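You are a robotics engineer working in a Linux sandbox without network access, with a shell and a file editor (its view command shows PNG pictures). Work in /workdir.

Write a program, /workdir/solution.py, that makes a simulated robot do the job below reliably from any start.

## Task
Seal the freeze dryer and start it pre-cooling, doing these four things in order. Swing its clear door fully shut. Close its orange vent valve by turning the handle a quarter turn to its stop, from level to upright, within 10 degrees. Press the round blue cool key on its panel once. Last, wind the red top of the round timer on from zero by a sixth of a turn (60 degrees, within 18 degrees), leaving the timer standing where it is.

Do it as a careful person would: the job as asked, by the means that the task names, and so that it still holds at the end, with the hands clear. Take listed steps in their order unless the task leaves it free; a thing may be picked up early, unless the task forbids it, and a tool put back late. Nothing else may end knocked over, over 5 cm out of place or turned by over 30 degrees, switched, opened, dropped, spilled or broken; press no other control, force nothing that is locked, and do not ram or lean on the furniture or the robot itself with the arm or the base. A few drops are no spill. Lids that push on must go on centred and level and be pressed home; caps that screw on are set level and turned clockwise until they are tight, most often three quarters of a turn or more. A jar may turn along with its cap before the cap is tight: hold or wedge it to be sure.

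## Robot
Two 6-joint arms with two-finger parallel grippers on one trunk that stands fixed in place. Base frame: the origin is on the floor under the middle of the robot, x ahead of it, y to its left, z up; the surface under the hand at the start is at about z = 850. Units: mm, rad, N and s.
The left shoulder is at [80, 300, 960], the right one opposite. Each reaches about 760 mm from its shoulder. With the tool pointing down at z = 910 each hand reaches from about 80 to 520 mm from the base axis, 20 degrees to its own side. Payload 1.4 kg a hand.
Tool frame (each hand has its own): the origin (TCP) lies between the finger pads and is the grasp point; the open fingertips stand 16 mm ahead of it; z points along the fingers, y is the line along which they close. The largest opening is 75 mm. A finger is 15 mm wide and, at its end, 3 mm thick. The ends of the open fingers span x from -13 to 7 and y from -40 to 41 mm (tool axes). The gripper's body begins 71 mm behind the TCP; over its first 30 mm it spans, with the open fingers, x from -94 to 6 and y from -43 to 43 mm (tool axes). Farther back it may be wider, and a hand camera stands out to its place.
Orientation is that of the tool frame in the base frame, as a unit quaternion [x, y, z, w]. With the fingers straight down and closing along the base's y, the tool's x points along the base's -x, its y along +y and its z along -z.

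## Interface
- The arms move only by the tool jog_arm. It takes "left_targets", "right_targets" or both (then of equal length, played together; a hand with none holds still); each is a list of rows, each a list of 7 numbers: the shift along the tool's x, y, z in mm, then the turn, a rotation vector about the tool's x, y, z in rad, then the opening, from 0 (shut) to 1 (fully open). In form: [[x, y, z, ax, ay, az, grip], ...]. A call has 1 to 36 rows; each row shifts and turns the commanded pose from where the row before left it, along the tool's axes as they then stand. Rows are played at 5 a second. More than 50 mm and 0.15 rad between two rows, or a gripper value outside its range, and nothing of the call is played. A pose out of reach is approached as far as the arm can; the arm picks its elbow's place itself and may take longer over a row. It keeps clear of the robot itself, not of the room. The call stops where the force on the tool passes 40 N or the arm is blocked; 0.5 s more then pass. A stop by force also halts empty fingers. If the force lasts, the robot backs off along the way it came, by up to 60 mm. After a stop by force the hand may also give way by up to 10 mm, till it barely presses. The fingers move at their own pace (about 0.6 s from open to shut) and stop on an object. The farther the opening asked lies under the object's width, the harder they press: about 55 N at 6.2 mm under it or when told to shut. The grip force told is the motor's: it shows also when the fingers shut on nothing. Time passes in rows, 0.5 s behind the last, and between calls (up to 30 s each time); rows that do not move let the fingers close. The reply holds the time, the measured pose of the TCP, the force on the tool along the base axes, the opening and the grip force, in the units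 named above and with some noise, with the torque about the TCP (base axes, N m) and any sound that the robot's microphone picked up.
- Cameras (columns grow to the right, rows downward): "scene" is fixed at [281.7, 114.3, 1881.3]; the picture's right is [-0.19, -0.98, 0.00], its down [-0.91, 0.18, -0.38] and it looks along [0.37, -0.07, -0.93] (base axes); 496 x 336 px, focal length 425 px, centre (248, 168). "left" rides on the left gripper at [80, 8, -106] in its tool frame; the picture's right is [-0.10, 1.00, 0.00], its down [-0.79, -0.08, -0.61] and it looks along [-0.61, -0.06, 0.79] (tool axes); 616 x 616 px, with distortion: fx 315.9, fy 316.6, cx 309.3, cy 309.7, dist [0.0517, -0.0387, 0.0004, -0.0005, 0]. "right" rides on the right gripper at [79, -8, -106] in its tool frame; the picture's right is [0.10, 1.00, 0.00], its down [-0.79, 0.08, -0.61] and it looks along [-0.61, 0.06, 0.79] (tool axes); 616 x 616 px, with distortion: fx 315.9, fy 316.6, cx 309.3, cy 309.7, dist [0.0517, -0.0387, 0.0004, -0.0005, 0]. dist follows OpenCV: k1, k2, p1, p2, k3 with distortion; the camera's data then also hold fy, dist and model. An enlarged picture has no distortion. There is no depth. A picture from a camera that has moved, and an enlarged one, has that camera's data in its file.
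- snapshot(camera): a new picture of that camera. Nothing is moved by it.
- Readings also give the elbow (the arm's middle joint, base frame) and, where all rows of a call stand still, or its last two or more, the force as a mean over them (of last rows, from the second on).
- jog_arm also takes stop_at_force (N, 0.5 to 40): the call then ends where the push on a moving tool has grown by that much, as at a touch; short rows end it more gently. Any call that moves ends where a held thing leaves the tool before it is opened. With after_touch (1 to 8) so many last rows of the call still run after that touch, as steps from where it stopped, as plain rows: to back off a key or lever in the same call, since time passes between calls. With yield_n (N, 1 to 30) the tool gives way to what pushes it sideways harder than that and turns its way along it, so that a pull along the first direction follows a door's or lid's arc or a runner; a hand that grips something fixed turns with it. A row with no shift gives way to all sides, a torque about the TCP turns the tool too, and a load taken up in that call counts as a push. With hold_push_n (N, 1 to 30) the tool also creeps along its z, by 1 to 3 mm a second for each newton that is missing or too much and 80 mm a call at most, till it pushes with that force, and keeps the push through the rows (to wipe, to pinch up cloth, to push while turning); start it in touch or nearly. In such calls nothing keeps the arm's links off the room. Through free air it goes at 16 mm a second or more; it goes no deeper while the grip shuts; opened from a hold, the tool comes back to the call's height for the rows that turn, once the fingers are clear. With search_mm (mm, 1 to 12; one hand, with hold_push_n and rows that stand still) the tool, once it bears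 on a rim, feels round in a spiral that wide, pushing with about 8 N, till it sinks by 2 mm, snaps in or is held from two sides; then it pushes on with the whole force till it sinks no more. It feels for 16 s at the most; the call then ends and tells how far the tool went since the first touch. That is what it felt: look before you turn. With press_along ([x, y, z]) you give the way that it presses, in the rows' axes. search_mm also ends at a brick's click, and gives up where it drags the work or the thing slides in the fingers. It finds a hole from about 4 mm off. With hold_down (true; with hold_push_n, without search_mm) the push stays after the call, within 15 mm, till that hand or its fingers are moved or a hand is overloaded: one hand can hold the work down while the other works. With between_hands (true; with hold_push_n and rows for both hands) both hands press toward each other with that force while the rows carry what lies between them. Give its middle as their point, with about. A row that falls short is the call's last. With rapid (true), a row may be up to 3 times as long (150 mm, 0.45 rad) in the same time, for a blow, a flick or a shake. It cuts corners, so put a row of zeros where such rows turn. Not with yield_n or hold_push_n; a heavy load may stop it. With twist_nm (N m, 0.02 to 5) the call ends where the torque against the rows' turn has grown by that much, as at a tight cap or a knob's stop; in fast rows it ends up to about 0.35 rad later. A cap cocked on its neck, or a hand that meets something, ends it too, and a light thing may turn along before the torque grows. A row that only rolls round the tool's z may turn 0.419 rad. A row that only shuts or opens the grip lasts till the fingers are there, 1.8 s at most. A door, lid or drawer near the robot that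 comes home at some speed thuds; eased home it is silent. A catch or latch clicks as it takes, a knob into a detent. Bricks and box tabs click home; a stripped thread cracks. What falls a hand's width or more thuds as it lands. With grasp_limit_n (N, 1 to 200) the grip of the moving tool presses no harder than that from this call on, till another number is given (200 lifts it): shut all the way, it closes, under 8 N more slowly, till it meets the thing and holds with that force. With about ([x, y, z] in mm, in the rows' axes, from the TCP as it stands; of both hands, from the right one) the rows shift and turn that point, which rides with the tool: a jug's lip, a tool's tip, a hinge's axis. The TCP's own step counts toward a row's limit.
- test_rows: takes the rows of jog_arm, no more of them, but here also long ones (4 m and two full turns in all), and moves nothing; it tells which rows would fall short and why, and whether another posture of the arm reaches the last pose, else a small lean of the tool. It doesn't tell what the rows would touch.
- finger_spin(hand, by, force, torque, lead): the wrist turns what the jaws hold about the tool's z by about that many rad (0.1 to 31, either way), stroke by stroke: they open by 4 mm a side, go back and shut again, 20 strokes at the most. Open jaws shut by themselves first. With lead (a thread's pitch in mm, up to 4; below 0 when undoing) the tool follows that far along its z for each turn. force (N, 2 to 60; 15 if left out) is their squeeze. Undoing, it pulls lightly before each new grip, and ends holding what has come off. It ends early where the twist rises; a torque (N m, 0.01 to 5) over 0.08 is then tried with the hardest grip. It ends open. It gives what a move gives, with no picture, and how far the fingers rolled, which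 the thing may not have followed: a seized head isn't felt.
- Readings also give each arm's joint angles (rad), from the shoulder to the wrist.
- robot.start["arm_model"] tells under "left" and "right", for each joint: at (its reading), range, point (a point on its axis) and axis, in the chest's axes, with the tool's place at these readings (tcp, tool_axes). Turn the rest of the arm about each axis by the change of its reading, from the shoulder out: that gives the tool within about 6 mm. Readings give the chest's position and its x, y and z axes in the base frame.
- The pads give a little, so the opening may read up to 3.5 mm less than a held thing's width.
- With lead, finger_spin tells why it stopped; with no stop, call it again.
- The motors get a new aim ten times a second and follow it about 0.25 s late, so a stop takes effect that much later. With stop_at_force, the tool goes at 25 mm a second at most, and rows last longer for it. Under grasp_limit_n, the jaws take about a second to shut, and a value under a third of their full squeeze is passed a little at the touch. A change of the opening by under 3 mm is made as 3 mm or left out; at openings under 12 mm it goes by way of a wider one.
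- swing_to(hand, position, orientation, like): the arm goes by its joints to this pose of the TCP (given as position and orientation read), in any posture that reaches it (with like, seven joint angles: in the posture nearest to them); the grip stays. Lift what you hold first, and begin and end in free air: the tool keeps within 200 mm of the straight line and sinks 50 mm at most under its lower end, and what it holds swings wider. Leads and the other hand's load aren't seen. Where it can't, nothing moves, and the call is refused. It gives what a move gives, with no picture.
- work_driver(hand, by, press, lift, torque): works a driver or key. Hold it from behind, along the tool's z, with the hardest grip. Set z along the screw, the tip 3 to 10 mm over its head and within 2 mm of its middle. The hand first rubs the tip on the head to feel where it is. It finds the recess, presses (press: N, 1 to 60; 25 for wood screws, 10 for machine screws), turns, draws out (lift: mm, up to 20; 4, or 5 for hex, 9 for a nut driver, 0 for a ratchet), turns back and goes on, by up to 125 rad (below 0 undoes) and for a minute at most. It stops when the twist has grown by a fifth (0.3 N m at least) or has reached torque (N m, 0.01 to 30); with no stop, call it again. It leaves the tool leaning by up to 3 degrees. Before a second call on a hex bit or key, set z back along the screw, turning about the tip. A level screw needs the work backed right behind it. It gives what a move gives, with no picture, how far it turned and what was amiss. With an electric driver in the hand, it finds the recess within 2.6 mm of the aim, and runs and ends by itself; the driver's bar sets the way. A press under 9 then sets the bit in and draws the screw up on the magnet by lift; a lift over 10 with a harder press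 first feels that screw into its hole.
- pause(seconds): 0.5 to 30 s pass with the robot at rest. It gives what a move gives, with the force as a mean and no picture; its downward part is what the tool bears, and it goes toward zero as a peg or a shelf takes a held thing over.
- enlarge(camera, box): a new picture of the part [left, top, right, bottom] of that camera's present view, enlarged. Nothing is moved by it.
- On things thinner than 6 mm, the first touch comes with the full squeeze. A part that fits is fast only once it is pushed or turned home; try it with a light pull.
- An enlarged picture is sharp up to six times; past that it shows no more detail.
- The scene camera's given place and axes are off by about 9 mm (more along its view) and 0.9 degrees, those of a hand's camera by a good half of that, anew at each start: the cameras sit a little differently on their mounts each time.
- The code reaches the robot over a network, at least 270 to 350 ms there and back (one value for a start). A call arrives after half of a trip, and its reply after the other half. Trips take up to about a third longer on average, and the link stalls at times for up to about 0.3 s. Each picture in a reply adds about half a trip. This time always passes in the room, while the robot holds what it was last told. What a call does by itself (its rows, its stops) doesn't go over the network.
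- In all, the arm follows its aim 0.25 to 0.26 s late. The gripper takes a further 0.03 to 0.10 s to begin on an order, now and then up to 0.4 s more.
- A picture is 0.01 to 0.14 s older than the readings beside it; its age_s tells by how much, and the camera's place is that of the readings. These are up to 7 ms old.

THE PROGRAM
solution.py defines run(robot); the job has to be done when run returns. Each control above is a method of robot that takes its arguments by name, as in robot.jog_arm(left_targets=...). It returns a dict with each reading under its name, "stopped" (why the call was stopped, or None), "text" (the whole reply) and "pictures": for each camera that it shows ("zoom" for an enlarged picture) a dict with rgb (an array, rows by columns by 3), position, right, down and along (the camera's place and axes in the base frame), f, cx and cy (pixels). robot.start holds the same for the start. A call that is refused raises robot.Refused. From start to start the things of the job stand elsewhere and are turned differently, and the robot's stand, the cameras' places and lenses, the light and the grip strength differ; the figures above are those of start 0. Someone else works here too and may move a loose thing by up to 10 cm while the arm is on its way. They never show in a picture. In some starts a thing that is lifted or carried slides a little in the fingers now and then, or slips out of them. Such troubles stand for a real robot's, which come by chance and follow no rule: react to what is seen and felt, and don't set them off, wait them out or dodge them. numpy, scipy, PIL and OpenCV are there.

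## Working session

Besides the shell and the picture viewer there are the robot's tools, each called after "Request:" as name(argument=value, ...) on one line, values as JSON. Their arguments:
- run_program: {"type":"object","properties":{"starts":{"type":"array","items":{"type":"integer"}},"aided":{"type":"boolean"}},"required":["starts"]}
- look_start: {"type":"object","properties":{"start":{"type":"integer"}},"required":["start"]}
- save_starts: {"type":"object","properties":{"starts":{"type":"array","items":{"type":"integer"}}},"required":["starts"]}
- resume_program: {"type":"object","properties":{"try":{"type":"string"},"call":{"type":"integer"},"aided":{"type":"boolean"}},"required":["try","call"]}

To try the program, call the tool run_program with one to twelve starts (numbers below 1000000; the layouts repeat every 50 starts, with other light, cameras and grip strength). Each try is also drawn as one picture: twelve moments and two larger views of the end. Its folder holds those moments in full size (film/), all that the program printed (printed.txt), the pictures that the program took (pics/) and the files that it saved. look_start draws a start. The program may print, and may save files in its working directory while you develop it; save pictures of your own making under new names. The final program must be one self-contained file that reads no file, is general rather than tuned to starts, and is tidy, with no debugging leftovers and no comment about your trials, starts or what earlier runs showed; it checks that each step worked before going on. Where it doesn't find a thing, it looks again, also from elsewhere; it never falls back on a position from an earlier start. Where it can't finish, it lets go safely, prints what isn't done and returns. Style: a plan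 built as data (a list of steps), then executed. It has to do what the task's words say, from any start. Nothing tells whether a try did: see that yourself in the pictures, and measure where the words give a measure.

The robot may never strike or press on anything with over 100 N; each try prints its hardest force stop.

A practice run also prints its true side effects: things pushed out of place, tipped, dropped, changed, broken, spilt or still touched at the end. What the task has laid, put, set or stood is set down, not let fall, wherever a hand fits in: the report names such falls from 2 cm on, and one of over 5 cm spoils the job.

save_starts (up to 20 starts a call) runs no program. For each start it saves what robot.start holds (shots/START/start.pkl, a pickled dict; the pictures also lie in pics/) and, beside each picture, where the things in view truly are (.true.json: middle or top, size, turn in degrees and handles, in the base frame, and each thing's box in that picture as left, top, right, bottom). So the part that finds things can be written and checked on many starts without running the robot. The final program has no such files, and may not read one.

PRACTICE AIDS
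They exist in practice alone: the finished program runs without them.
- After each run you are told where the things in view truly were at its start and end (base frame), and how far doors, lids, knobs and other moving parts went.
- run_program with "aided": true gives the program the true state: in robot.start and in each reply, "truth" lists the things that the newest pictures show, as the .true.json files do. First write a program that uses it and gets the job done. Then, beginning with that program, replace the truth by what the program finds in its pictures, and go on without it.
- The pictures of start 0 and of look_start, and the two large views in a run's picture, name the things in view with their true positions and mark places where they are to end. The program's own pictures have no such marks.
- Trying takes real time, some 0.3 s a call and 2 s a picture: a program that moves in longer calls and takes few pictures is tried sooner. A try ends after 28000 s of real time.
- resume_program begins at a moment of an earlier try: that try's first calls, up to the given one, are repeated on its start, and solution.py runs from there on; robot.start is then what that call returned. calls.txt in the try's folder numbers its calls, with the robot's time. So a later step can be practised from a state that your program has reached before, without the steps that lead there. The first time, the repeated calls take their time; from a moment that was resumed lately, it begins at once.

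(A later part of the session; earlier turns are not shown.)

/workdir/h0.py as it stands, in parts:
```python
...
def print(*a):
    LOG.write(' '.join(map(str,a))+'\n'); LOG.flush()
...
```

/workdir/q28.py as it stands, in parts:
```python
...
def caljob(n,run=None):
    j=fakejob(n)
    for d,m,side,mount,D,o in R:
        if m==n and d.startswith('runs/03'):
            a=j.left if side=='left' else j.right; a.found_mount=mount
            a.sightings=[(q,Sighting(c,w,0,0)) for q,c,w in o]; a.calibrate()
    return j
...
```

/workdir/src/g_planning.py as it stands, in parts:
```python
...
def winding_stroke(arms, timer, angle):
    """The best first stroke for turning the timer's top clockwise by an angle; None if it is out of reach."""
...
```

```bash
cd /workdir; cat src/b_camera.py src/d_dryer.py src/d_timer.py
```

```text
# ---------------------------------------------------------------- pictures

class Picture:
    """A picture with its lens and the camera's pose as read."""

    def __init__(self, data):
        self.rgb = np.ascontiguousarray(data["rgb"])
        self.focal = np.array([data["f"], data.get("fy", data["f"])])
        self.centre = np.array([data["cx"], data["cy"]])
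        self.dist = np.array(data.get("dist", np.zeros(5)), float)
        axes = np.transpose([data["right"], data["down"], data["along"]])
        self.read = frame(exp_rot(log_rot(axes)), data["position"])
        self.smooth = cv2.GaussianBlur(self.rgb.astype(np.float32), (0, 0), 0.7)
        self.light = np.log(self.smooth.mean(2) + 40)

    def project(self, points, pose):
        """Pixels of points, the camera standing at pose; far off for points out of view."""
        local = (np.asarray(points, float) - pose[:3, 3]) @ pose[:3, :3]
        x, y = np.moveaxis(local[..., :2] / np.maximum(local[..., 2:], 1e-3), -1, 0)
        k1, k2, p1, p2, k3 = self.dist
        r = np.minimum(x * x + y * y, 2.2)
        gain = 1 + r * (k1 + r * (k2 + r * k3))
        bent = [x * gain + 2 * p1 * x * y + p2 * (r + 2 * x * x), y * gain + p1 * (r + 2 * y * y) + 2 * p2 * x * y]
        return np.stack(bent, -1) * self.focal + self.centre

    def rays(self, pixels, pose):
        matrix = np.array([[self.focal[0], 0, self.centre[0]], [0, self.focal[1], self.centre[1]], [0, 0, 1]])
        flat = cv2.undistortPoints(np.asarray(pixels, float).reshape(-1, 1, 2), matrix, self.dist).reshape(-1, 2)
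        return unit(np.c_[flat, np.ones(len(flat))] @ pose[:3, :3].T)

    def on_plane(self, pixels, pose, axis, level):
        """Where the rays through pixels meet the plane on which one coordinate equals level."""
        rays = self.rays(pixels, pose)
        return pose[:3, 3] + rays * ((level - pose[axis, 3]) / rays[:, axis])[:, None]

    def colour(self, name):
        """How strongly each pixel shows a colour; about 0 for grey and 0.5 or more for the colour."""
        r, g, b = np.moveaxis(self.smooth, -1, 0)
        if name == "blue":
            return (b - r) / (b + 90)
        if name == "orange":
            return np.minimum(r - g, 4 * (g - b)) / (r + 30)
        return np.minimum(r - g, r - g - 2.5 * (g - b)) / (r + 30)


View = namedtuple("View", "picture camera hidden")


def sample(image, pixels):
    """An image's values at fractional pixels; NaN outside it."""
    return map_coordinates(image, [pixels[..., 1], pixels[..., 0]], order=1, cval=np.nan)


def blobs(mask, least):
    """Pixel lists of a mask's connected parts, largest first."""
    count, labels, stats, _ = cv2.connectedComponentsWithStats(mask.astype(np.uint8))
    order = sorted(range(1, count), key=lambda i: -stats[i, cv2.CC_STAT_AREA])
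    return [np.argwhere(labels == i)[:, ::-1] for i in order[:6] if stats[i, cv2.CC_STAT_AREA] >= least]


def seek_edges(image, pixels, normals, reach, least):
    """Along each normal, the steepest rise of the image within reach, and whether there is one."""
    steps = np.arange(-reach - 1, reach + 1.01, 0.5)
    values = sample(image, pixels[:, None] + normals[:, None] * steps[:, None])
    rise, steps = np.nan_to_num(values[:, 2:] - values[:, :-2]), steps[1:-1]
    best = np.clip(np.argmax(rise * (1 - 0.3 * (steps / reach) ** 2), 1), 1, len(steps) - 2)
    before, top, after = (rise[np.arange(len(best)), best + k] for k in (-1, 0, 1))
    offset = steps[best] + 0.5 * np.clip(0.5 * (before - after) / np.minimum(before - 2 * top + after, -1e-6), -1, 1)
    found = (top > least) & (top >= before) & (top >= after) & np.isfinite(values).all(1)
    return pixels + normals * offset[:, None], found


# ---------------------------------------------------------------- the dryer
# Its frame: origin on the cabinet's face behind the cool key, x inward, y to the left, z up.

TABLE = -212.0
TABLE_HEIGHT = 850.0
KEY = np.array([-8.0, 0, 0])                 # middle of the cool key's face
KEY_RADIUS = 11.0
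VALVE = np.array([-27.0, -68, -134])         # middle of the valve's bar
BAR_HALF = np.array([10.0, 22, 6])           # the bar's half sizes, level
HINGE = np.array([-14.0, 314, -32])
DOOR_WIDTH = 260.0
DOOR_HALF = np.array([7.0, 120])             # half of its thickness and of its height
HANDLE = np.array([-42.0, -245, 0])          # middle of its upright grip, in the door's frame

Outline = namedtuple("Outline", "points normals fine")


def face_outline(door_open):
    """Points on the edges of the dryer's face, their normals toward the lighter side, and which are fine detail."""
    points, normals, fine = [], [], []

    def rectangle(x, right, left, bottom, top, detail, step):
        corners = np.array([[x, right, bottom], [x, left, bottom], [x, left, top], [x, right, top]])
        for a, b, normal in zip(corners, np.roll(corners, -1, 0), (-Z, Y, Z, -Y)):
            for point in np.linspace(a, b, int(np.linalg.norm(b - a) / step) + 2)[1:-1]:
                points.append(point), normals.append(normal), fine.append(detail)

    rectangle(-2.0, -105.8, 38.0, -101.9, 113.0, False, 6)         # panel
    rectangle(-4.3, -93.5, 25.9, 28.0, 49.5, True, 7)              # displays
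    rectangle(-4.3, -93.5, 25.9, 55.1, 76.6, True, 7)
    rectangle(-2.6, -1.4, 26.8, -164.5, -120.8, False, 6)          # the power switch's bezel
    if door_open:
        rectangle(-1.7, 61.1, 307.8, -150.0, 84.9, False, 16)      # the door's gasket
    for y, angle in product((0, -62), range(0, 360, 24)):          # keys
        outward = turn(X, angle) @ Y
        points.append(KEY + y * Y + KEY_RADIUS * outward), normals.append(-outward), fine.append(False)
    return Outline(np.array(points), np.array(normals), np.array(fine))


Sighting = namedtuple("Sighting", "camera weight hits share")


def nudged(pose, x):
    """The pose shifted by x[:3] and turned in place by x[3:] / 200 rad."""
    return frame(exp_rot(x[3:] / 200) @ pose[:3, :3], pose[:3, 3] + x[:3])


def pose_gap(a, b):
    """The x for which nudged(b, x) is a."""
    return np.concatenate([a[..., :3, 3] - b[..., :3, 3],
                           200 * log_rot(a[..., :3, :3] @ transposed(b[..., :3, :3]))], -1)


def image_normals(picture, pose, points, normals, tangents):
    """Pixels of edge points and the edges' normals in the picture."""
    pixels = picture.project(points, pose)
    across = unit((picture.project(points + tangents, pose) - pixels)[:, ::-1] * (1, -1) + 1e-9)
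    side = np.sign(((picture.project(points + normals, pose) - pixels) * across).sum(1))
    return pixels, across * side[:, None]


def fit_face(picture, hidden, face, guess, reaches):
    """The camera's pose in the dryer's frame, from a guess, by laying the outline on the picture's edges."""
    pose = guess
    for reach in reaches:
        pixels, normals = image_normals(picture, pose, face.points, face.normals, np.cross(face.normals, X))
        shown = (sample(hidden, pixels) == 0) & (~face.fine | (reach <= 4))
        edges, found = seek_edges(picture.light, pixels, normals, reach, 0.07)
        use = shown & found
        if use.sum() < 30:
            return None

        def misfit(x):
            miss = ((picture.project(face.points[use], nudged(pose, x)) - edges[use]) * normals[use]).sum(1)
            return np.r_[miss, pose_gap(nudged(pose, x), guess) * reach / 150]

        fit = least_squares(misfit, np.zeros(6), loss="cauchy", f_scale=reach / 5, max_nfev=12)
        pose = nudged(pose, fit.x)
    hits = int((np.abs(fit.fun[:-6]) < 0.7).sum())
    spread = np.linalg.inv(fit.jac.T @ fit.jac) * 4.0 + np.diag([0.8, 0.8, 0.8, 0.5, 0.5, 0.5]) ** 2
    return Sighting(pose, np.linalg.cholesky(np.linalg.inv(spread)).T, hits, hits / shown.sum())


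def face_guesses(picture, guess):
    """Camera poses, turned about as the guess is, that lay the cool key on a blue spot and the valve on an orange one."""
    oranges = [blob.mean(0) for blob in blobs(picture.colour("orange") > 0.4, 20)]
    guesses = []
    for blue in blobs(picture.colour("blue") > 0.33, 20):
        rays = picture.rays(blue, guess)
        distance = KEY_RADIUS / (2 * np.sqrt(np.linalg.eigvalsh(np.cov(rays.T))[-1]))
        seed = frame(guess[:3, :3], KEY - distance * unit(rays.mean(0)))
        guesses.append((12 + abs(seed[2, 3] - guess[2, 3]) / 30, seed))
        for orange in oranges:
            def misfit(x):
                miss = picture.project([KEY, VALVE], nudged(seed, x)) - [blue.mean(0), orange]
                return np.r_[miss.ravel(), x[:3] / (0.25 * distance), x[3:] / 15]

            fit = least_squares(misfit, np.zeros(6), max_nfev=20)
            guesses.append((fit.cost, nudged(seed, fit.x)))
    return [pose for _, pose in sorted(guesses, key=lambda item: item[0])[:4]]


def sight_dryer(picture, hidden, face, guess):
    """The best fit of the dryer's face, or None."""
    guesses = face_guesses(picture, guess) + [shifted(guess, (0, y, z)) for y, z in product((0, -16, 16), repeat=2)]
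    fits = [fit_face(picture, hidden, face, guess, (10, 6, 4, 2.5, 2))]
    fits += [fit_face(picture, hidden, face, pose, (20, 14, 9, 6, 4, 2.5, 2)) for pose in guesses]
    return max((fit for fit in fits if fit and fit.hits >= 70 and fit.share >= 0.5), key=lambda fit: fit.hits, default=None)


def door_frame(angle):
    """The door's frame: origin on its hinge, y back toward the hinge, x into the door from outside."""
    return frame(turn(Z, -np.asarray(angle, float)), HINGE)


def door_scores(view, angles):
    """For each angle, how well the edges of the door's pane and handle lie on edges in the picture."""
    picture, (thick, high) = view.picture, DOOR_HALF
    lines = [((x, -DOOR_WIDTH, -high), (x, -DOOR_WIDTH, high), 0) for x in (-thick, thick)]
    lines += [((-thick, -DOOR_WIDTH, z), (-thick, -DOOR_WIDTH / 2, z), 0) for z in (-high, high)]
    lines += [(HANDLE - 50 * Z, HANDLE + 50 * Z, radius) for radius in (-5, 5)]
    scores = []
    for angle in angles:
        score = 0.0
        for a, b, radius in lines:
            points = place(door_frame(angle), np.linspace(a, b, 30))
            tangent = unit(points[1] - points[0])
            outward = unit(np.cross(points - view.camera[:3, 3], tangent))
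            pixels, normals = image_normals(picture, view.camera, points + radius * outward, outward, tangent)
            across = sample(picture.light, pixels + normals * np.arange(-3.5, 3.6, 0.5)[:, None, None])
            rise = np.nan_to_num(across[3:] - across[:-3]) * (sample(view.hidden, pixels) == 0)
            score += np.abs(np.clip(rise, -0.15, 0.15).mean(1)).max()
        scores.append(score)
    return np.array(scores)


def door_angle(views, least=0):
    """How far the door stands open."""
    angles = np.arange(least, 91)
    return float(angles[np.argmax(sum(door_scores(view, angles) for view in views))])


def bar_corners(angles, inset=0.0):
    """The corners of the valve's bar, for each angle."""
    return VALVE + box_corners(inset - BAR_HALF, BAR_HALF - inset) @ transposed(turn(X, angles))


def valve_angle(view):
    """How far the valve's bar is turned from level, clockwise, from its orange outline; or None."""
    picture, directions = view.picture, ring(1, 0, np.arange(0, 360, 10))[:, :2]
    middle = picture.project(VALVE, view.camera)
    size = np.linalg.norm(picture.project(VALVE + BAR_HALF[1] * Z, view.camera) - middle)
    spots = [blob for blob in blobs(picture.colour("orange") > 0.3, size ** 2 / 2)
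             if np.linalg.norm(blob.mean(0) - middle) < size / 2]
    if not spots or sample(view.hidden, spots[0].astype(float)).any():
        return None
    angles = np.arange(-30.0, 121)
    extents = (picture.project(bar_corners(angles, 1.5), view.camera) @ directions.T).max(1)
    miss = extents - (spots[0] @ directions.T).max(0)
    free = np.c_[directions, np.ones(len(directions))]      # the outline may be shifted or swollen
    spread = (miss - miss @ free @ np.linalg.pinv(free)).std(1)
    return float(angles[np.argmin(spread)]) if spread.min() < 0.06 * size else None


def display_width(view):
    """The share of the temperature display's width that its text spans; None if part of it is hidden."""
    across, up = np.meshgrid(np.linspace(-91, 23, 115), np.linspace(59, 73, 15))
    pixels = view.picture.project(np.stack([np.full_like(up, -4.3), across, up], -1), view.camera)
    if not (sample(view.hidden, pixels) == 0).all():
        return None
    glow = sample(view.picture.smooth[..., 0] - view.picture.smooth[..., 2], pixels)
    lit = np.flatnonzero((glow > 0.5 * np.percentile(glow, 97)).sum(0) >= 3)
    return np.ptp(lit) / len(across[0]) if len(lit) else None


# ---------------------------------------------------------------- the timer
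# Its place is the middle of its underside; heights are measured from there.

TIMER_RADIUS = 31.0
TIMER_SEAM = 34.5       # where its foot ends and its top begins
TIMER_HEIGHT = 62.0
TIMER_CROWN = 17.0      # radius at that height
CAP_RIM = 47.0          # where the red part begins
CAP_SHOULDER = 54.6     # where it slopes in
CAP = np.vstack([ring(TIMER_RADIUS, CAP_RIM), ring(28.4, CAP_SHOULDER), ring(20.0, 58.8)])


def cap_outline(view, timer, count=72):
    """Points spread evenly along the outline of the red cap, and the outline's normals in the picture."""
    pixels = np.clip(view.picture.project(CAP + timer, view.camera), -9000, 9000)
    hull = cv2.convexHull(pixels.astype(np.float32), returnPoints=False).ravel()
    hull = np.r_[hull, hull[0]]
    sides = np.diff(pixels[hull], axis=0)
    along = np.r_[0, np.cumsum(np.linalg.norm(sides / np.ptp(pixels, axis=0), axis=1))]
    marks = (np.arange(count) + 0.5) / count * along[-1]
    points = np.transpose([np.interp(marks, along, column) for column in CAP[hull].T])
    if view.camera[2, 3] < timer[2] + CAP_RIM:       # from below, the rim's near side shows in place of its far side
        sight = unit((points + timer - view.camera[:3, 3]) * (1, 1, 0)) * (points[:, 2:] < CAP_RIM + 0.1)
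        points -= 2 * sight * (points * sight).sum(1, keepdims=True)
    return points, unit(sides[np.searchsorted(along, marks) - 1])[:, ::-1] * (1, -1)


def fit_timer(view, guess):
    """The timer's place from the outline of its red cap, or None if no such cap is there."""
    picture, camera, timer = view.picture, view.camera, guess
    red = np.maximum(picture.colour("red"), 0)
    coarse, fine = np.minimum(red, 0.25), red * (picture.smooth[..., 0] + 30) / 120
    size = np.ptp(picture.project(CAP + guess, camera), axis=0).max()
    if not 5 < size < 400:
        return None
    for image, share in ((coarse, 0.25), (coarse, 0.15), (coarse, 0.08), (fine, 0.04)):
        reach = max(2, round(size * share))
        rim, normals = cap_outline(view, timer)
        edges, found = seek_edges(-image, picture.project(rim + timer, camera), normals, reach, 0.04)
        use = found & (sample(view.hidden, edges) == 0)
        if use.sum() < 25:
            return None

        def misfit(x):
            miss = ((picture.project(rim[use] + x, camera) - edges[use]) * normals[use]).sum(1)
            return np.r_[miss, (x[2] - guess[2]) * reach / 40]

        fit = least_squares(misfit, timer, loss="soft_l1", f_scale=reach / 3, max_nfev=12)
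        timer = fit.x
    good = (np.abs(fit.fun[:-1]) < 0.6 + size / 150).sum() >= 34
    return timer if good and abs(timer[2] - guess[2]) < 0.15 * np.linalg.norm(guess - camera[:3, 3]) + 15 else None


def spot_timer(view, table):
    """The timer's place on a table of the given height, or None."""
    red = cv2.morphologyEx((view.picture.colour("red") > 0.25).astype(np.uint8), cv2.MORPH_OPEN, np.ones((3, 3)))
    for blob in blobs(red, 40):
        middle = (blob.min(0) + blob.max(0)) / 2
        guess = view.picture.on_plane([middle], view.camera, 2, table + 53)[0] - 53 * Z
        if view.picture.rays([middle], view.camera)[0, 2] < -0.1:
            timer = fit_timer(view, guess)
            if timer is not None:
                return timer
    return None


def unrolled(view, timer, image, heights):
    """An image of the timer's side: a row for each height, a column for each degree, NaN where it does not show."""
    outward = ring(1, 0, np.arange(360))
    points = timer + TIMER_RADIUS * outward + np.asarray(heights)[:, None, None] * Z
    sight = view.camera[:3, 3] - points
    pixels = view.picture.project(points, view.camera)
    shown = ((unit(sight * (1, 1, 0)) * outward).sum(-1) > 0.42) & (sample(view.hidden, pixels) == 0)
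    return np.where(shown, sample(image, pixels), np.nan)


def scale_marks(view, timer):
    """The ticks and numbers round the timer's top, freed of shading."""
    light = view.picture.light
    return unrolled(view, timer, light - cv2.medianBlur(light, 5) / 2 - cv2.blur(light, (9, 9)) / 2, np.arange(37, 45.6, 0.7))


def top_turn(before, after, expected):
    """How far the top has turned clockwise between two of its scales, near what is expected; or None."""
    matches = []
    for angle in round(expected) + np.arange(-25, 26):
        a, b = before, np.roll(after, angle, 1)
        both = np.isfinite(a + b)
        matches.append((np.corrcoef(a[both], b[both])[0, 1] if both.sum() > 400 else 0, float(angle)))
    match, angle = max(matches)
    return angle if match > 0.4 else None


def index_mark(view, timer):
    """The bearing of the red mark on the timer's foot, or None if it does not show."""
    red = np.nan_to_num(np.median(unrolled(view, timer, view.picture.colour("red"), np.arange(26, 32.0)), 0))
    return float(np.argmax(red)) if red.max() > 0.15 else None
```

```bash
cd /workdir; cat trace.py keytest.py kt.py dev.py q1.py q4.py q28.py q31.py
```

```text
# ======== development tracing (not part of the final program)
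import pickle, time as _time, functools, traceback
np.set_printoptions(precision=1, suppress=True, linewidth=200)
LOG=open('log.txt','w'); TR={'n':0,'T':{},'t':0}
def fmt(x):
    if isinstance(x,(float,np.floating)): return '%.1f'%x
    if isinstance(x,Arm): return x.side
    if isinstance(x,View): return 'view'
    if isinstance(x,np.ndarray): return str(x[:3,3]) if x.shape==(4,4) else str(x) if x.size<8 else 'arr'
    if isinstance(x,(tuple,list)): return '('+' '.join(map(fmt,x))+')'
    if isinstance(x,Job): return ''
    return str(x) if not callable(x) else x.__name__
def log(*a): LOG.write('%5.0f '%TR['t']+' '.join(map(fmt,a))+'\n'); LOG.flush()
def truth():
    T=TR['T']
    return [T[k].get('now') for k in ('freeze dryer door','vent valve','cool key','dial') if k in T]+([T['kitchen timer']['centre'][:2],T['kitchen timer']['yaw']] if 'kitchen timer' in T else [])
def state(arm): 
    r=arm.reply; TR['t']=r['time']
    return arm.side[0],arm.pose[:3,3],'F',arm.force,'gap',arm.gap,'bend %.2f'%arm.joints[2],[l[:90] for l in r['text'].split('\n') if 'heard' in l or 'reach' in l or 'stopped' in l or 'touch' in l] or ''
def traced(owner,name,after):
    f=owner[name] if isinstance(owner,dict) else getattr(owner,name)
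    @functools.wraps(f)
    def g(*a,**k):
        t0=_time.process_time()
        try: r=f(*a,**k)
        except Exception as e: log('!!',name,repr(e)); raise
        after(name,r,_time.process_time()-t0,*a); return r
    if isinstance(owner,dict): owner[name]=g
    else: setattr(owner,name,g)
def _snap(n,v,dt,arm):
    TR['n']+=1; TR['last']=v
    d=dict(v.picture.__dict__); d.pop('smooth'); d.pop('light')
    TR['rec']=[d,v.camera,v.hidden>0,False,dict(TR['T']),arm.side,arm.pose]; pickle.dump(TR['rec'],open('v%02d.pkl'%TR['n'],'wb'))
def _look(n,v,dt,arm):
    if v: TR['rec'][1]=v.camera; TR['rec'][3]=True; pickle.dump(TR['rec'],open('v%02d.pkl'%TR['n'],'wb'))
    log('look v%02d'%TR['n'],arm.side[0],*((arm.sightings[-1][1].hits,'%.2f'%arm.sightings[-1][1].share,'moved',pose_gap(v.camera,TR['last'].camera),'D',arm.dryer[:3,3],np.degrees(arm.offsets)) if v else ('NONE',)))
traced(Arm,'snapshot',_snap); traced(Arm,'look',_look)
for n in ('travel','settle'): traced(Arm,n,lambda n,r,dt,arm,pose,*a: log(n,*state(arm),'err',pose_gap(arm.pose,pose)))
for n in ('bear','back_off'): traced(Arm,n,lambda n,r,dt,arm,*a: log(n,*state(arm)))
traced(Arm,'set_gap',lambda n,r,dt,arm,*a: len(a)>1 and log('grip',*state(arm)))
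traced(Arm,'follow',lambda n,r,dt,arm,*a: len(a)>1 and (r or a[1]==0.5 and len(a[0])==12) and log('follow',*state(arm)))
traced(Arm,'poke',lambda n,r,dt,arm,p,*a: log('poke',*state(arm),p))
for n in ('door_angle','valve_angle','display_width','top_turn','index_mark','valve_stroke','timer_nudge','key_touch','winding_stroke','spot_timer'):
    traced(globals(),n,lambda n,r,dt,*a: log(n,r if n!='display_width' or r is None else '%.2f'%r,'%.1fs'%dt if dt>0.5 else ''))
def _step(n,r,dt,job,step): log('==',step.name,r,truth())
traced(globals(),'carry_out',_step)
CALLS=[]
def _play(n,r,dt,arm,poses):
    CALLS.append(dict(side=arm.side,t=arm.reply['time'],aims=arm.kinematics.solve(np.array(poses)),aim=arm.aim,q=arm.joints,read=arm.read_pose(),lags=arm.lags.copy(),F=arm.force,gap=arm.gap,kind='play',text=arm.reply['text'][:0]+'|'.join(l for l in arm.reply['text'].split('\n') if not l.startswith(('left','right','chest','time')))))
def _follow(n,r,dt,arm,path,*a): CALLS[-1].update(kind='follow',goal=np.array(path)[-1],args=a); pickle.dump(CALLS,open('calls.pkl','wb'))
traced(Arm,'play',_play); traced(Arm,'follow',_follow)
class Spy:
    def __init__(s,r): s.r=r; s.note(r.start)
    def note(s,x):
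        for t in x.get('truth') or []: TR['T'][t['name']]=t
        return x
    def __getattr__(s,k): return getattr(s.r,k)
    def snapshot(s,**k): return s.note(s.r.snapshot(**k))
_run=run
def run(robot): _run(Spy(robot))
def lit(view):
    across, up = np.meshgrid(np.linspace(-91, 23, 115), np.linspace(59, 73, 15))
    pixels = view.picture.project(np.stack([np.full_like(up, -4.3), across, up], -1), view.camera)
    glow = sample(view.picture.smooth[..., 0] - view.picture.smooth[..., 2], pixels)
    ok = (sample(view.hidden, pixels) == 0).all(0)
    on = (glow > 60).sum(0) >= 2
    edge = np.r_[0:22, 95:115]
    return bool((on & ok)[edge].sum() > 3) if ok[edge].sum()>10 else None
def run(robot):
    global KEY_STROKE, KEY_FORCE
    robot=Spy(robot); job=Job(robot); rng=np.random.default_rng(1)
    carry_out(job,PLAN[0]); carry_out(job,PLAN[1]); state_=False; out=open('res.txt','w')
    job.read_panel(valve_angle)
    arm,gap,pose=key_touch(job.arms); job.use(arm); arm.set_gap(gap)
    for distance, move in ((STANDOFF, arm.travel), (35, arm.glide), (15, arm.glide)):
        move(shifted(pose, -distance * X)); arm.look()
    for i in range(24):
        KEY_STROKE,KEY_FORCE=VARIANTS[i%len(VARIANTS)]
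        off=rng.uniform(-1,1,3)*(0.5,1.5,1.5); p=shifted(pose,off); stop=''
        arm.settle(shifted(p,-15*X),3); arm.settle(shifted(p,-12*X),2.5); n=len(CALLS); b=arm.joints[2]
        try: arm.poke(p,KEY)
        except Unfinished as e: stop='STOP'+str(e).split(' at ')[-1][:2]
        cs=CALLS[n:]
        arm.glide(shifted(pose,-45*X),0.7); arm.anchor()
        now=lit(arm.snapshot()); TR['n']=min(TR['n'],12)
        out.write(f"{arm.side} {gap:.0f} k{arm.stiffness(pose,KEY):.1f} {KEY_STROKE}/{KEY_FORCE} was {int(state_)} {'ok' if now!=state_ else 'BAD'} n{len(cs)-1} F {' '.join('%.0f'%c['F'][0]+('c' if 'click' in c['text'] else '') for c in cs)} {stop}\n"); out.flush(); state_=now
VARIANTS=[(-1.5,30),(-0.8,27.5)]
import sys,glob,collections
for f in sorted(glob.glob(f'runs/{sys.argv[1]}_*/res.txt')):
    T=collections.OrderedDict()
    for l in open(f):
        w=l.split(); T.setdefault(w[3],[]).append(('' if w[6]=='ok' else 'X')+','.join(w[9:-1] if 'STOP' not in l else w[9:]))
    print(f[9:-8],*w[:3])
    for k,v in T.items(): print('    ',k,*v)
import glob,pickle,time,json,sys,os
for _f in sorted(glob.glob('/workdir/src/[a-y]_*.py')): exec(compile(open(_f).read(),_f,'exec'))
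np.set_printoptions(precision=2,suppress=True,linewidth=200)
def load(f): return pickle.load(open(f,'rb'))
def loadpic(f):
    p=json.load(open(f[:-4]+'.json')); p['rgb']=cv2.imread(f)[:,:,::-1].copy(); return p
def tile(ims,cols,f='v/a.png',w=None):
    if w: ims=[cv2.resize(i,(w,int(i.shape[0]*w/i.shape[1])),interpolation=cv2.INTER_AREA) for i in ims]
    H=max(i.shape[0] for i in ims);W=max(i.shape[1] for i in ims); rows=(len(ims)+cols-1)//cols
    o=np.zeros((H*rows,W*cols,3),np.uint8)
    for k,i in enumerate(ims): o[k//cols*H:k//cols*H+i.shape[0],k%cols*W:k%cols*W+i.shape[1]]=i
    cv2.imwrite(f,o[:,:,::-1])
def dots(im,uv,col=(255,0,255),r=1,k=1):
    for u in np.reshape(uv,(-1,2)):
        if np.abs(u).max()<3000: cv2.circle(im,tuple(int(a) for a in ((u+.5)*k-.5).round()),r,col,-1)
def loadview(f):
    d,cam,hid,cal,T=load(f)[:5]; p=Picture.__new__(Picture); p.__dict__.update(d)
    p.smooth=cv2.GaussianBlur(p.rgb.astype(np.float32),(0,0),0.7); p.light=np.log(p.smooth.mean(2)+40)
    return View(p,cam,hid.astype(np.float32)),T
class Fake:
    def __init__(s,n): s.start=load(f'/workdir/shots/{n}/start.pkl')
def fakejob(n):
    j=Job(Fake(n)); t={x['name']:x for x in json.load(open(f'/workdir/shots/{n}/pics/000_scene.true.json'))['things']}
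    D=np.array(t['vent valve']['pivot'])-[-14,-68,-134]
    for a in j.arms: a.dryer=frame(position=D)
    j.room.timer=np.array(t['kitchen timer']['centre'])-D-17*Z; j.room.door_angles=[0]
    return j
exec(open('dev.py').read())
fs=sys.argv[2:]
tile([loadview('runs/'+f+'.pkl')[0].picture.rgb for f in fs],int(sys.argv[1]))
exec(open('dev.py').read())
run,t0,t1=sys.argv[1],float(sys.argv[2]),float(sys.argv[3])
for c in load(f'runs/{run}/calls.pkl'):
    if t0<=c['t']<=t1:
        print('%5.1f'%c['t'],c['side'][0],c['kind'][0],len(c['aims']),'q',c['q'].round(3),'q-aim',((c['q']-c['aims'][-1])*1000).round(0),'q-goal',((c['q']-c['goal'])*1000).round(0) if 'goal' in c else '','F',c['F'].round(0),c['text'][:100])
exec(open('dev.py').read())
R=load('sight.pkl')
def caljob(n,run=None):
    j=fakejob(n)
    for d,m,side,mount,D,o in R:
        if m==n and d.startswith('runs/03'):
            a=j.left if side=='left' else j.right; a.found_mount=mount
            a.sightings=[(q,Sighting(c,w,0,0)) for q,c,w in o]; a.calibrate()
    return j
if __name__=='__main__':
  for n in map(int,sys.argv[1:]):
    j=caljob(n); t=time.time()
    try:
        k=key_touch(j.arms); a=k.arm; d=k.pose[:3,2]
        dep=np.arange(-4,30,.5); q=a.joints_for(shifted(k.pose,dep[:,None]*X),FULL_STRETCH); ok=np.isfinite(q).all(1); q0=q[8]
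        s=f"{a.side} gap {k.gap} yaw {np.degrees(np.arctan2(d[1],d[0])):.0f} pitch {-np.degrees(np.arcsin(d[2])):.0f} reach {dep[ok].max()} k {a.stiffness(k.pose,KEY):.1f} b {q0[2]:.2f} true {a.true_joints(q0)[2]:.2f} err {np.abs(pose_gap(a.pose_at(q0),k.pose)).max():.3f}"
    except Unfinished as e: s=str(e)
    t1=time.time(); v=valve_stroke(j.right,0)
    print(n,j.left.dryer[:3,3].round(),j.right.dryer[:3,3].round(),s,'%.1fs'%(t1-t),'|',v and (round(v[0],1),tuple(v[1]),round(v[2])),'%.1fs'%(time.time()-t1))
exec(open('dev.py').read())
from multiprocessing import Pool
def one(f):
    rec=load(f)
    v,T=loadview(f); rng=np.random.default_rng(abs(hash(f))%1000); face=face_outline(f[-6:-4] in('01','02'))
    if not rec[3]:
        if 'start78' not in f or f[-6:-4]>'07': return None
        s=sight_dryer(v.picture,v.hidden,face,v.camera); print(f,s and (s.hits,s.share,pose_gap(s.camera,v.camera))); return None
    g=nudged(v.camera,np.r_[rng.normal(0,1,3)*(10,14,10),rng.normal(0,1,3)*6])
    t=time.time(); s=sight_dryer(v.picture,v.hidden,face,g)
    return f,'none' if s is None else 'ok' if np.abs(pose_gap(s.camera,v.camera)).max()<4 else 'WRONG',s and (s.hits,pose_gap(s.camera,v.camera)),time.time()-t
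if __name__=='__main__':
    import collections
    fs=sorted(glob.glob('runs/04[234]_*/v*.pkl')+glob.glob('runs/037_*/v*.pkl'))
    R=[r for r in Pool(os.cpu_count()).map(one,fs) if r]
    print(collections.Counter(r[1] for r in R),np.mean([r[3] for r in R]))
    for r in R:
        if r[1]!='ok': print(r)
```

```bash
cd /workdir; ls runs | tail -12; grep -v '^ *[0-9]* \(settle\|look\|back_off\|travel\|spot\)' runs/045_start21*/log.txt | tail -50 | cut -c1-220
```

```text
044_start70
044_start78
045_start21
045_start54
045_start55
045_start62
045_start63
045_start65
045_start67
045_start70
045_start71
045_start78
    0 door_angle 41.0 
    0 == find the dryer True (40.0 90.0 -0.0 0.0 (691.0 6.0) 153.0)
   45 follow l [-48.3 166.2 -14. ] F [-6.   1.1 -0.2] gap 0.0 bend 1.48 (heard: click)
   79 door_angle 0.0 
   79 == shut the door True (0.0 90.0 -0.0 0.0 (691.0 6.0) 153.0)
   86 valve_angle 0.0 
   93 valve_stroke (13.1 (4 18 0 0) 96.0) 5.4s
  118 grip r [ -41.1  -70.8 -132.3] F [-1.4 -1.  -0.2] gap 44.8 bend 0.83 
  129 follow r [ -37.8  -66.4 -130.4] F [ 0.9 -0.3  1.9] gap 48.7 bend 1.15 
  142 valve_angle 90.0 
  142 == close the vent valve True (0.0 -0.0 -0.0 0.0 (691.0 6.0) 153.0)
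  142 key_touch (left 0 [-25.1   3.2   2.1]) 8.4s
  196 poke l [-62.3   3.9  -0.5] F [ 7.8 -3.6 -0.5] gap 0.0 bend 1.25  [-25.1   3.2   2.1]
  218 display_width 0.86 
  218 == press the cool key True (0.0 -0.0 -0.0 0.0 (691.0 6.0) 153.0)
  218 winding_stroke (2.7 left 24 -3.6 21.7) 1.3s
  260 grip l [ -60.2  -11.3 -157.7] F [-2.9  1.6  1. ] gap 61.0 bend 0.74 
  260 index_mark None 
  264 bear l [ -56.4  -11.2 -157. ] F [ 3.6 -1.9  0.1] gap 61.0 bend 0.91 
  270 top_turn 22.0 
  270 index_mark None 
  276 winding_stroke (3.4 left 24 -5.9 17.4) 0.9s
  296 grip l [ -56.8  -11.7 -152.9] F [ 3.5 -2.9  2.1] gap 60.8 bend 0.70 
  296 index_mark None 
  301 bear l [ -53.8  -10.9 -153.2] F [-2.3 -0.  -0.7] gap 60.8 bend 0.86 
  307 top_turn 17.0 
  307 index_mark None 
  312 winding_stroke (1.0 left 24 -4.1 20.9) 0.6s
  338 grip l [ -54.9  -12.8 -155.1] F [ 1.8 -1.   1. ] gap 61.0 bend 0.60 
  338 index_mark None 
  342 bear l [ -51.2  -11.  -154.8] F [ 2.  -0.7 -2.4] gap 61.0 bend 0.83 
  348 top_turn 20.0 
  348 index_mark None 
  354 winding_stroke (-6.5 left 24 -9.9 29.0) 
  358 winding_stroke (-6.1 left 24 -9.8 29.6) 
  366 winding_stroke (4.4 left 24 -7.0 15.2) 0.6s
  392 grip l [ -51.   -11.3 -155. ] F [ 0.2 -1.  -0.8] gap 60.8 bend 0.63 
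  392 index_mark None 
  396 bear l [ -48.1  -10.8 -155.3] F [-1.7  0.9  0.3] gap 61.0 bend 0.79 
  403 top_turn 13.0 
  403 index_mark None 
  412 winding_stroke (-7.5 left 24 -11.7 25.0) 
  417 winding_stroke (-7.2 left 24 -11.5 25.5) 
  417 == wind the timer False (-0.0 -0.0 -0.0 50.8 (703.0 6.0) 141.0)
```

```bash
cd /workdir; grep -v '^ *[0-9]* \(settle\|look\|back_off\|travel\|spot\)' runs/045_start71*/log.txt | tail -42 | cut -c1-220; grep -n -B12 -A6 'poke' runs/045_start62*/log.txt | cut -c1-230 | head -60
```

```text
    0 door_angle 42.0 
    0 == find the dryer True (40.0 90.0 -0.0 0.0 (691.0 6.0) 153.0)
   44 follow l [-47.3 164.5 -11.4] F [-5.5  1.6 -1. ] gap 0.0 bend 1.47 (heard: click)
   79 door_angle 0.0 
   79 == shut the door True (0.0 90.0 -0.0 0.0 (691.0 6.0) 153.0)
   86 valve_angle 1.0 
   93 valve_stroke (13.8 (4 18 0 0) 96.0) 4.7s
  116 grip r [ -42.   -70.6 -133.1] F [-4.9 -1.8  0.5] gap 44.5 bend 0.84 
  128 follow r [ -37.1  -67.5 -131.8] F [ 1.8 -0.1  2.2] gap 48.6 bend 1.15 
  140 valve_angle 90.0 
  140 == close the vent valve True (0.0 -0.0 -0.0 0.0 (691.0 6.0) 153.0)
  140 key_touch (left 0 [-25.1   3.2   2.1]) 8.3s
  193 poke l [-61.2   2.3  -0.9] F [11.8 -5.  -1.1] gap 0.0 bend 1.23  [-25.1   3.2   2.1]
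  218 display_width 0.82 
  218 == press the cool key True (0.0 -0.0 -0.0 0.0 (691.0 6.0) 153.0)
  218 winding_stroke (2.1 left 24 -3.8 21.7) 1.2s
  257 grip l [ -61.1  -10.4 -154.1] F [-6.9  3.1  0.5] gap 60.9 bend 0.76 
  257 index_mark None 
  262 bear l [ -58.1   -9.7 -153.7] F [ 9.9 -5.   0.6] gap 60.9 bend 0.93 
  268 top_turn 22.0 
  268 index_mark None 
  273 winding_stroke (3.0 left 24 -6.1 17.4) 0.9s
  294 grip l [ -59.7   -9.5 -154.8] F [-7.8  3.6  1.1] gap 60.9 bend 0.78 
  294 index_mark None 
  298 bear l [ -56.5   -8.7 -154.5] F [-0.6 -0.2 -0.7] gap 60.9 bend 0.91 
  304 top_turn 16.0 
  304 index_mark None 
  310 winding_stroke (0.1 left 24 -3.9 21.4) 0.6s
  336 grip l [ -57.1  -10.1 -153.2] F [-1.   0.6  0.6] gap 60.9 bend 0.71 
  336 index_mark None 
  340 bear l [ -53.2   -8.1 -153.1] F [ 4.1 -2.  -0.5] gap 60.9 bend 0.88 
  346 top_turn 20.0 
  346 index_mark None 
  352 winding_stroke (-6.1 left 24 -9.4 30.0) 
  359 winding_stroke (-5.4 left 24 -8.9 30.9) 0.6s
  364 winding_stroke (-5.1 left 24 -8.6 31.4) 0.6s
  369 winding_stroke (-5.1 left 24 -8.4 31.9) 0.6s
  374 winding_stroke (-5.1 left 24 -8.1 32.3) 0.6s
  374 == wind the timer False (0.0 -0.0 -0.0 38.0 (701.0 8.0) 141.0)
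32-  151 travel r [-170.2 -109.8  -22.1] F [ 0.1  0.  -1.1] gap 74.5 bend 1.39  err [-0.2  0.2 -2.1 -0.3  0.1  0.8]
33-  151 look v08 r 200 0.88 moved [ 0.9 -0.8 -1.2  0.1 -0.   1.4] D [ 803.9  -34.  1061.9] [ 0.   0.3 -0.7  1.4  0.3  0.7]
34-  151 valve_angle 90.0 
35-  151 == close the vent valve True (0.0 -0.0 -0.0 0.0 (542.0 -46.0) 58.0)
36-  151 key_touch (right 75.0 [-32.4  -8.8  34.4]) 1.1s
37-  161 travel r [-106.9   -9.4   31.9] F [-3.3 -2.3  1.4] gap 74.5 bend 1.39  err [ 0.5 -0.7 -2.5 -1.9  0.9  0.5]
38-  161 look v09 r 165 0.80 moved [-0.4 -4.9 -0.4 -1.1 -0.5  1.2] D [ 803.1  -31.  1061.7] [ 0.   0.2 -0.1  0.9 -0.2  0.4]
39-  170 settle r [-67.9  -8.4  33.5] F [-6.8 -3.6 -1.2] gap 74.5 bend 1.09  err [-0.5  0.3 -0.9 -0.7  0.1 -0.4]
40-  170 look v10 r 148 0.78 moved [-2.1  1.   0.6  0.7  0.5  1.9] D [ 804.   -33.1 1061.3] [ 0.   0.3 -0.4  1.2  0.2  0.6]
41-  177 settle r [-48.3  -9.4  35. ] F [-8.9 -3.3 -0.4] gap 74.5 bend 0.91  err [-1.  -0.7  0.6 -0.3  0.   0. ]
42-  177 look v11 r 117 0.65 moved [-3.2  0.7  1.4 -0.6  3.7  1.3] D [ 806.2  -34.  1058.8] [-0.   0.8 -0.6  1.2  0.4  0.6]
43-  182 settle r [-44.4  -7.7  33.5] F [-15.2  -7.   -0.1] gap 74.5 bend 0.85  err [ 0.   1.1 -0.9  0.5  0.8  0.9]
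44:  186 poke r [-59.6  -9.3  34.1] F [8.3 3.5 0.7] gap 74.5 bend 1.01  [-32.4  -8.8  34.4]
45-  192 back_off r [-121.6   -4.3   21.1] F [ 6.6  3.  -1.3] gap 74.5 bend 1.46 
46-  197 travel r [-169.5 -110.2  -17.6] F [-1.   0.2 -2.2] gap 74.5 bend 1.39  err [ 0.5 -0.2  2.4 -0.5 -0.3  0.1]
47-  197 look v12 r 205 0.91 moved [ 0.3  1.5 -2.5  0.9 -1.2  0. ] D [ 804.9  -33.7 1060.5] [-0.   0.5 -0.4  1.1  0.2  0.6]
48-  197 display_width 0.43 
49-  202 travel r [-170.2 -110.4  -18. ] F [4.3 2.6 1. ] gap 74.5 bend 1.39  err [-0.2 -0.4  2.   0.2 -1.  -0.3]
50-  202 look v13 r 207 0.92 moved [-0.1  0.6 -1.6  0.3 -0.5  0.1] D [ 804.9  -33.8 1060.7] [-0.   0.5 -0.4  1.1  0.2  0.6]
51-  202 display_width 0.45 
52-  202 key_touch (right 75.0 [-34.5  -7.3  33.1]) 1.1s
53-  211 travel r [-108.9   -8.    32.7] F [-5.4 -3.8  1. ] gap 74.5 bend 1.36  err [ 0.6 -0.7 -0.4  0.4 -0.2 -0.6]
54-  211 look v14 r 166 0.80 moved [ 0.  -4.9 -0.6 -0.2 -1.4  1.6] D [ 804.4  -32.9 1060.9] [-0.   0.4 -0.1  0.8  0.1  0.5]
55-  220 settle r [-70.   -7.   32.9] F [-7.  -3.4  0.4] gap 74.5 bend 1.07  err [-0.5  0.3 -0.2  0.3 -0.4 -0.4]
56-  220 look v15 r 147 0.77 moved [-1.1  0.8 -0.7 -0.6 -0.3  0.9] D [ 804.7  -33.5 1060.6] [-0.   0.5 -0.3  1.   0.1  0.5]
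57-  227 settle r [-49.6  -8.4  33.1] F [-7.8 -3.2 -0.5] gap 74.5 bend 0.88  err [-0.1 -1.1 -0.   0.4  0.2  0.1]
58-  227 look v16 r 140 0.80 moved [-0.5 -0.5  0.4  0.7  0.4  1.1] D [ 804.8  -33.5 1060.6] [-0.   0.5 -0.3  1.   0.2  0.5]
59-  232 settle r [-47.1  -7.4  32.7] F [-8.1 -3.4  0.5] gap 74.5 bend 0.85  err [-0.6 -0.1 -0.5  0.6 -0.2 -0.1]
60-  232 !! play Unfinished('the right arm was stopped: stopped in row 6 (right hand): the force on the tool passed its limit at 40 N (the readings are from after the stop); the commanded pose is now the measured one')
61:  232 !! poke Unfinished('the right arm was stopped: stopped in row 6 (right hand): the force on the tool passed its limit at 40 N (the readings are from after the stop); the commanded pose is now the measured one')
62-  243 back_off r [-116.1   -2.5    9.1] F [-0.2 -0.5 -0.2] gap 74.5 bend 1.41 
63-  248 travel r [-167.7 -109.4  -15.3] F [8.2 3.3 0.5] gap 74.5 bend 1.38  err [ 2.3  0.6  4.7  1.8 -1.9  0.2]
64-  248 look v17 r 214 0.95 moved [-0.5  2.  -1.8  0.5 -0.6 -0.3] D [ 804.7  -33.6 1060.9] [-0.   0.4 -0.1  0.9  0.1  0.5]
65-  248 display_width 0.85 
66-  248 == press the cool key True (0.0 -0.0 -0.0 0.0 (542.0 -46.0) 58.0)
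67-  248 spot_timer [548.7 -35.9 818.7] 
```

```bash
cd /workdir; cat > q34.py <<'E'
exec(open('q28.py').read().split("if __name__")[0])
for n in map(int,sys.argv[1:]):
    j=caljob(n); t0=j.room.timer.copy(); print(n,t0)
    for off in [(0,0),(-6,0),(-10,0),(-10,8),(-16,0),(-16,10),(-22,0),(-16,16)]:
        j.room.timer=t0+(*off,0); w=winding_stroke(j.arms,j.room.timer,65)
        print(off,w and (round(w[0],1),w.arm.side,w.pitch,round(w.heading),round(w.sweep)))
E
python3 q34.py 21 15 13
```

```text
21 [ -59.  -12. -212.]
(0, 0) (np.float64(4.8), 'left', 24, -4, 22)
(-6, 0) (np.float64(4.2), 'left', 24, 2, 32)
(-10, 0) (np.float64(5.1), 'left', 24, 1, 32)
(-10, 8) (np.float64(6.1), 'right', 24, 43, 32)
(-16, 0) (np.float64(7.2), 'left', 27, 1, 32)
(-16, 10) (np.float64(12.7), 'right', 27, 37, 22)
(-22, 0) (np.float64(14.1), 'right', 27, 37, 22)
(-16, 16) (np.float64(14.1), 'right', 27, 38, 22)
15 [ -50.  -88. -212.]
(0, 0) (np.float64(14.9), 'right', 30, 36, 22)
(-6, 0) (np.float64(17.0), 'right', 34, 42, 32)
(-10, 0) (np.float64(20.6), 'right', 34, 42, 32)
(-10, 8) (np.float64(16.3), 'right', 34, 33, 32)
(-16, 0) (np.float64(19.4), 'right', 39, 32, 32)
(-16, 10) (np.float64(15.9), 'right', 34, 33, 32)
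(-22, 0) (np.float64(15.0), 'right', 34, 49, 65)
(-16, 16) (np.float64(15.8), 'right', 34, 24, 32)
13 [-143. -117. -212.]
(0, 0) (np.float64(41.0), 'right', 39, 47, 65)
(-6, 0) (np.float64(41.0), 'right', 39, 47, 65)
(-10, 0) (np.float64(41.0), 'right', 45, 47, 65)
(-10, 8) (np.float64(41.0), 'right', 45, 48, 65)
(-16, 0) (np.float64(41.0), 'right', 45, 47, 65)
(-16, 10) (np.float64(41.0), 'right', 45, 48, 65)
(-22, 0) (np.float64(41.0), 'right', 45, 47, 65)
(-16, 16) (np.float64(41.0), 'right', 45, 49, 65)
```

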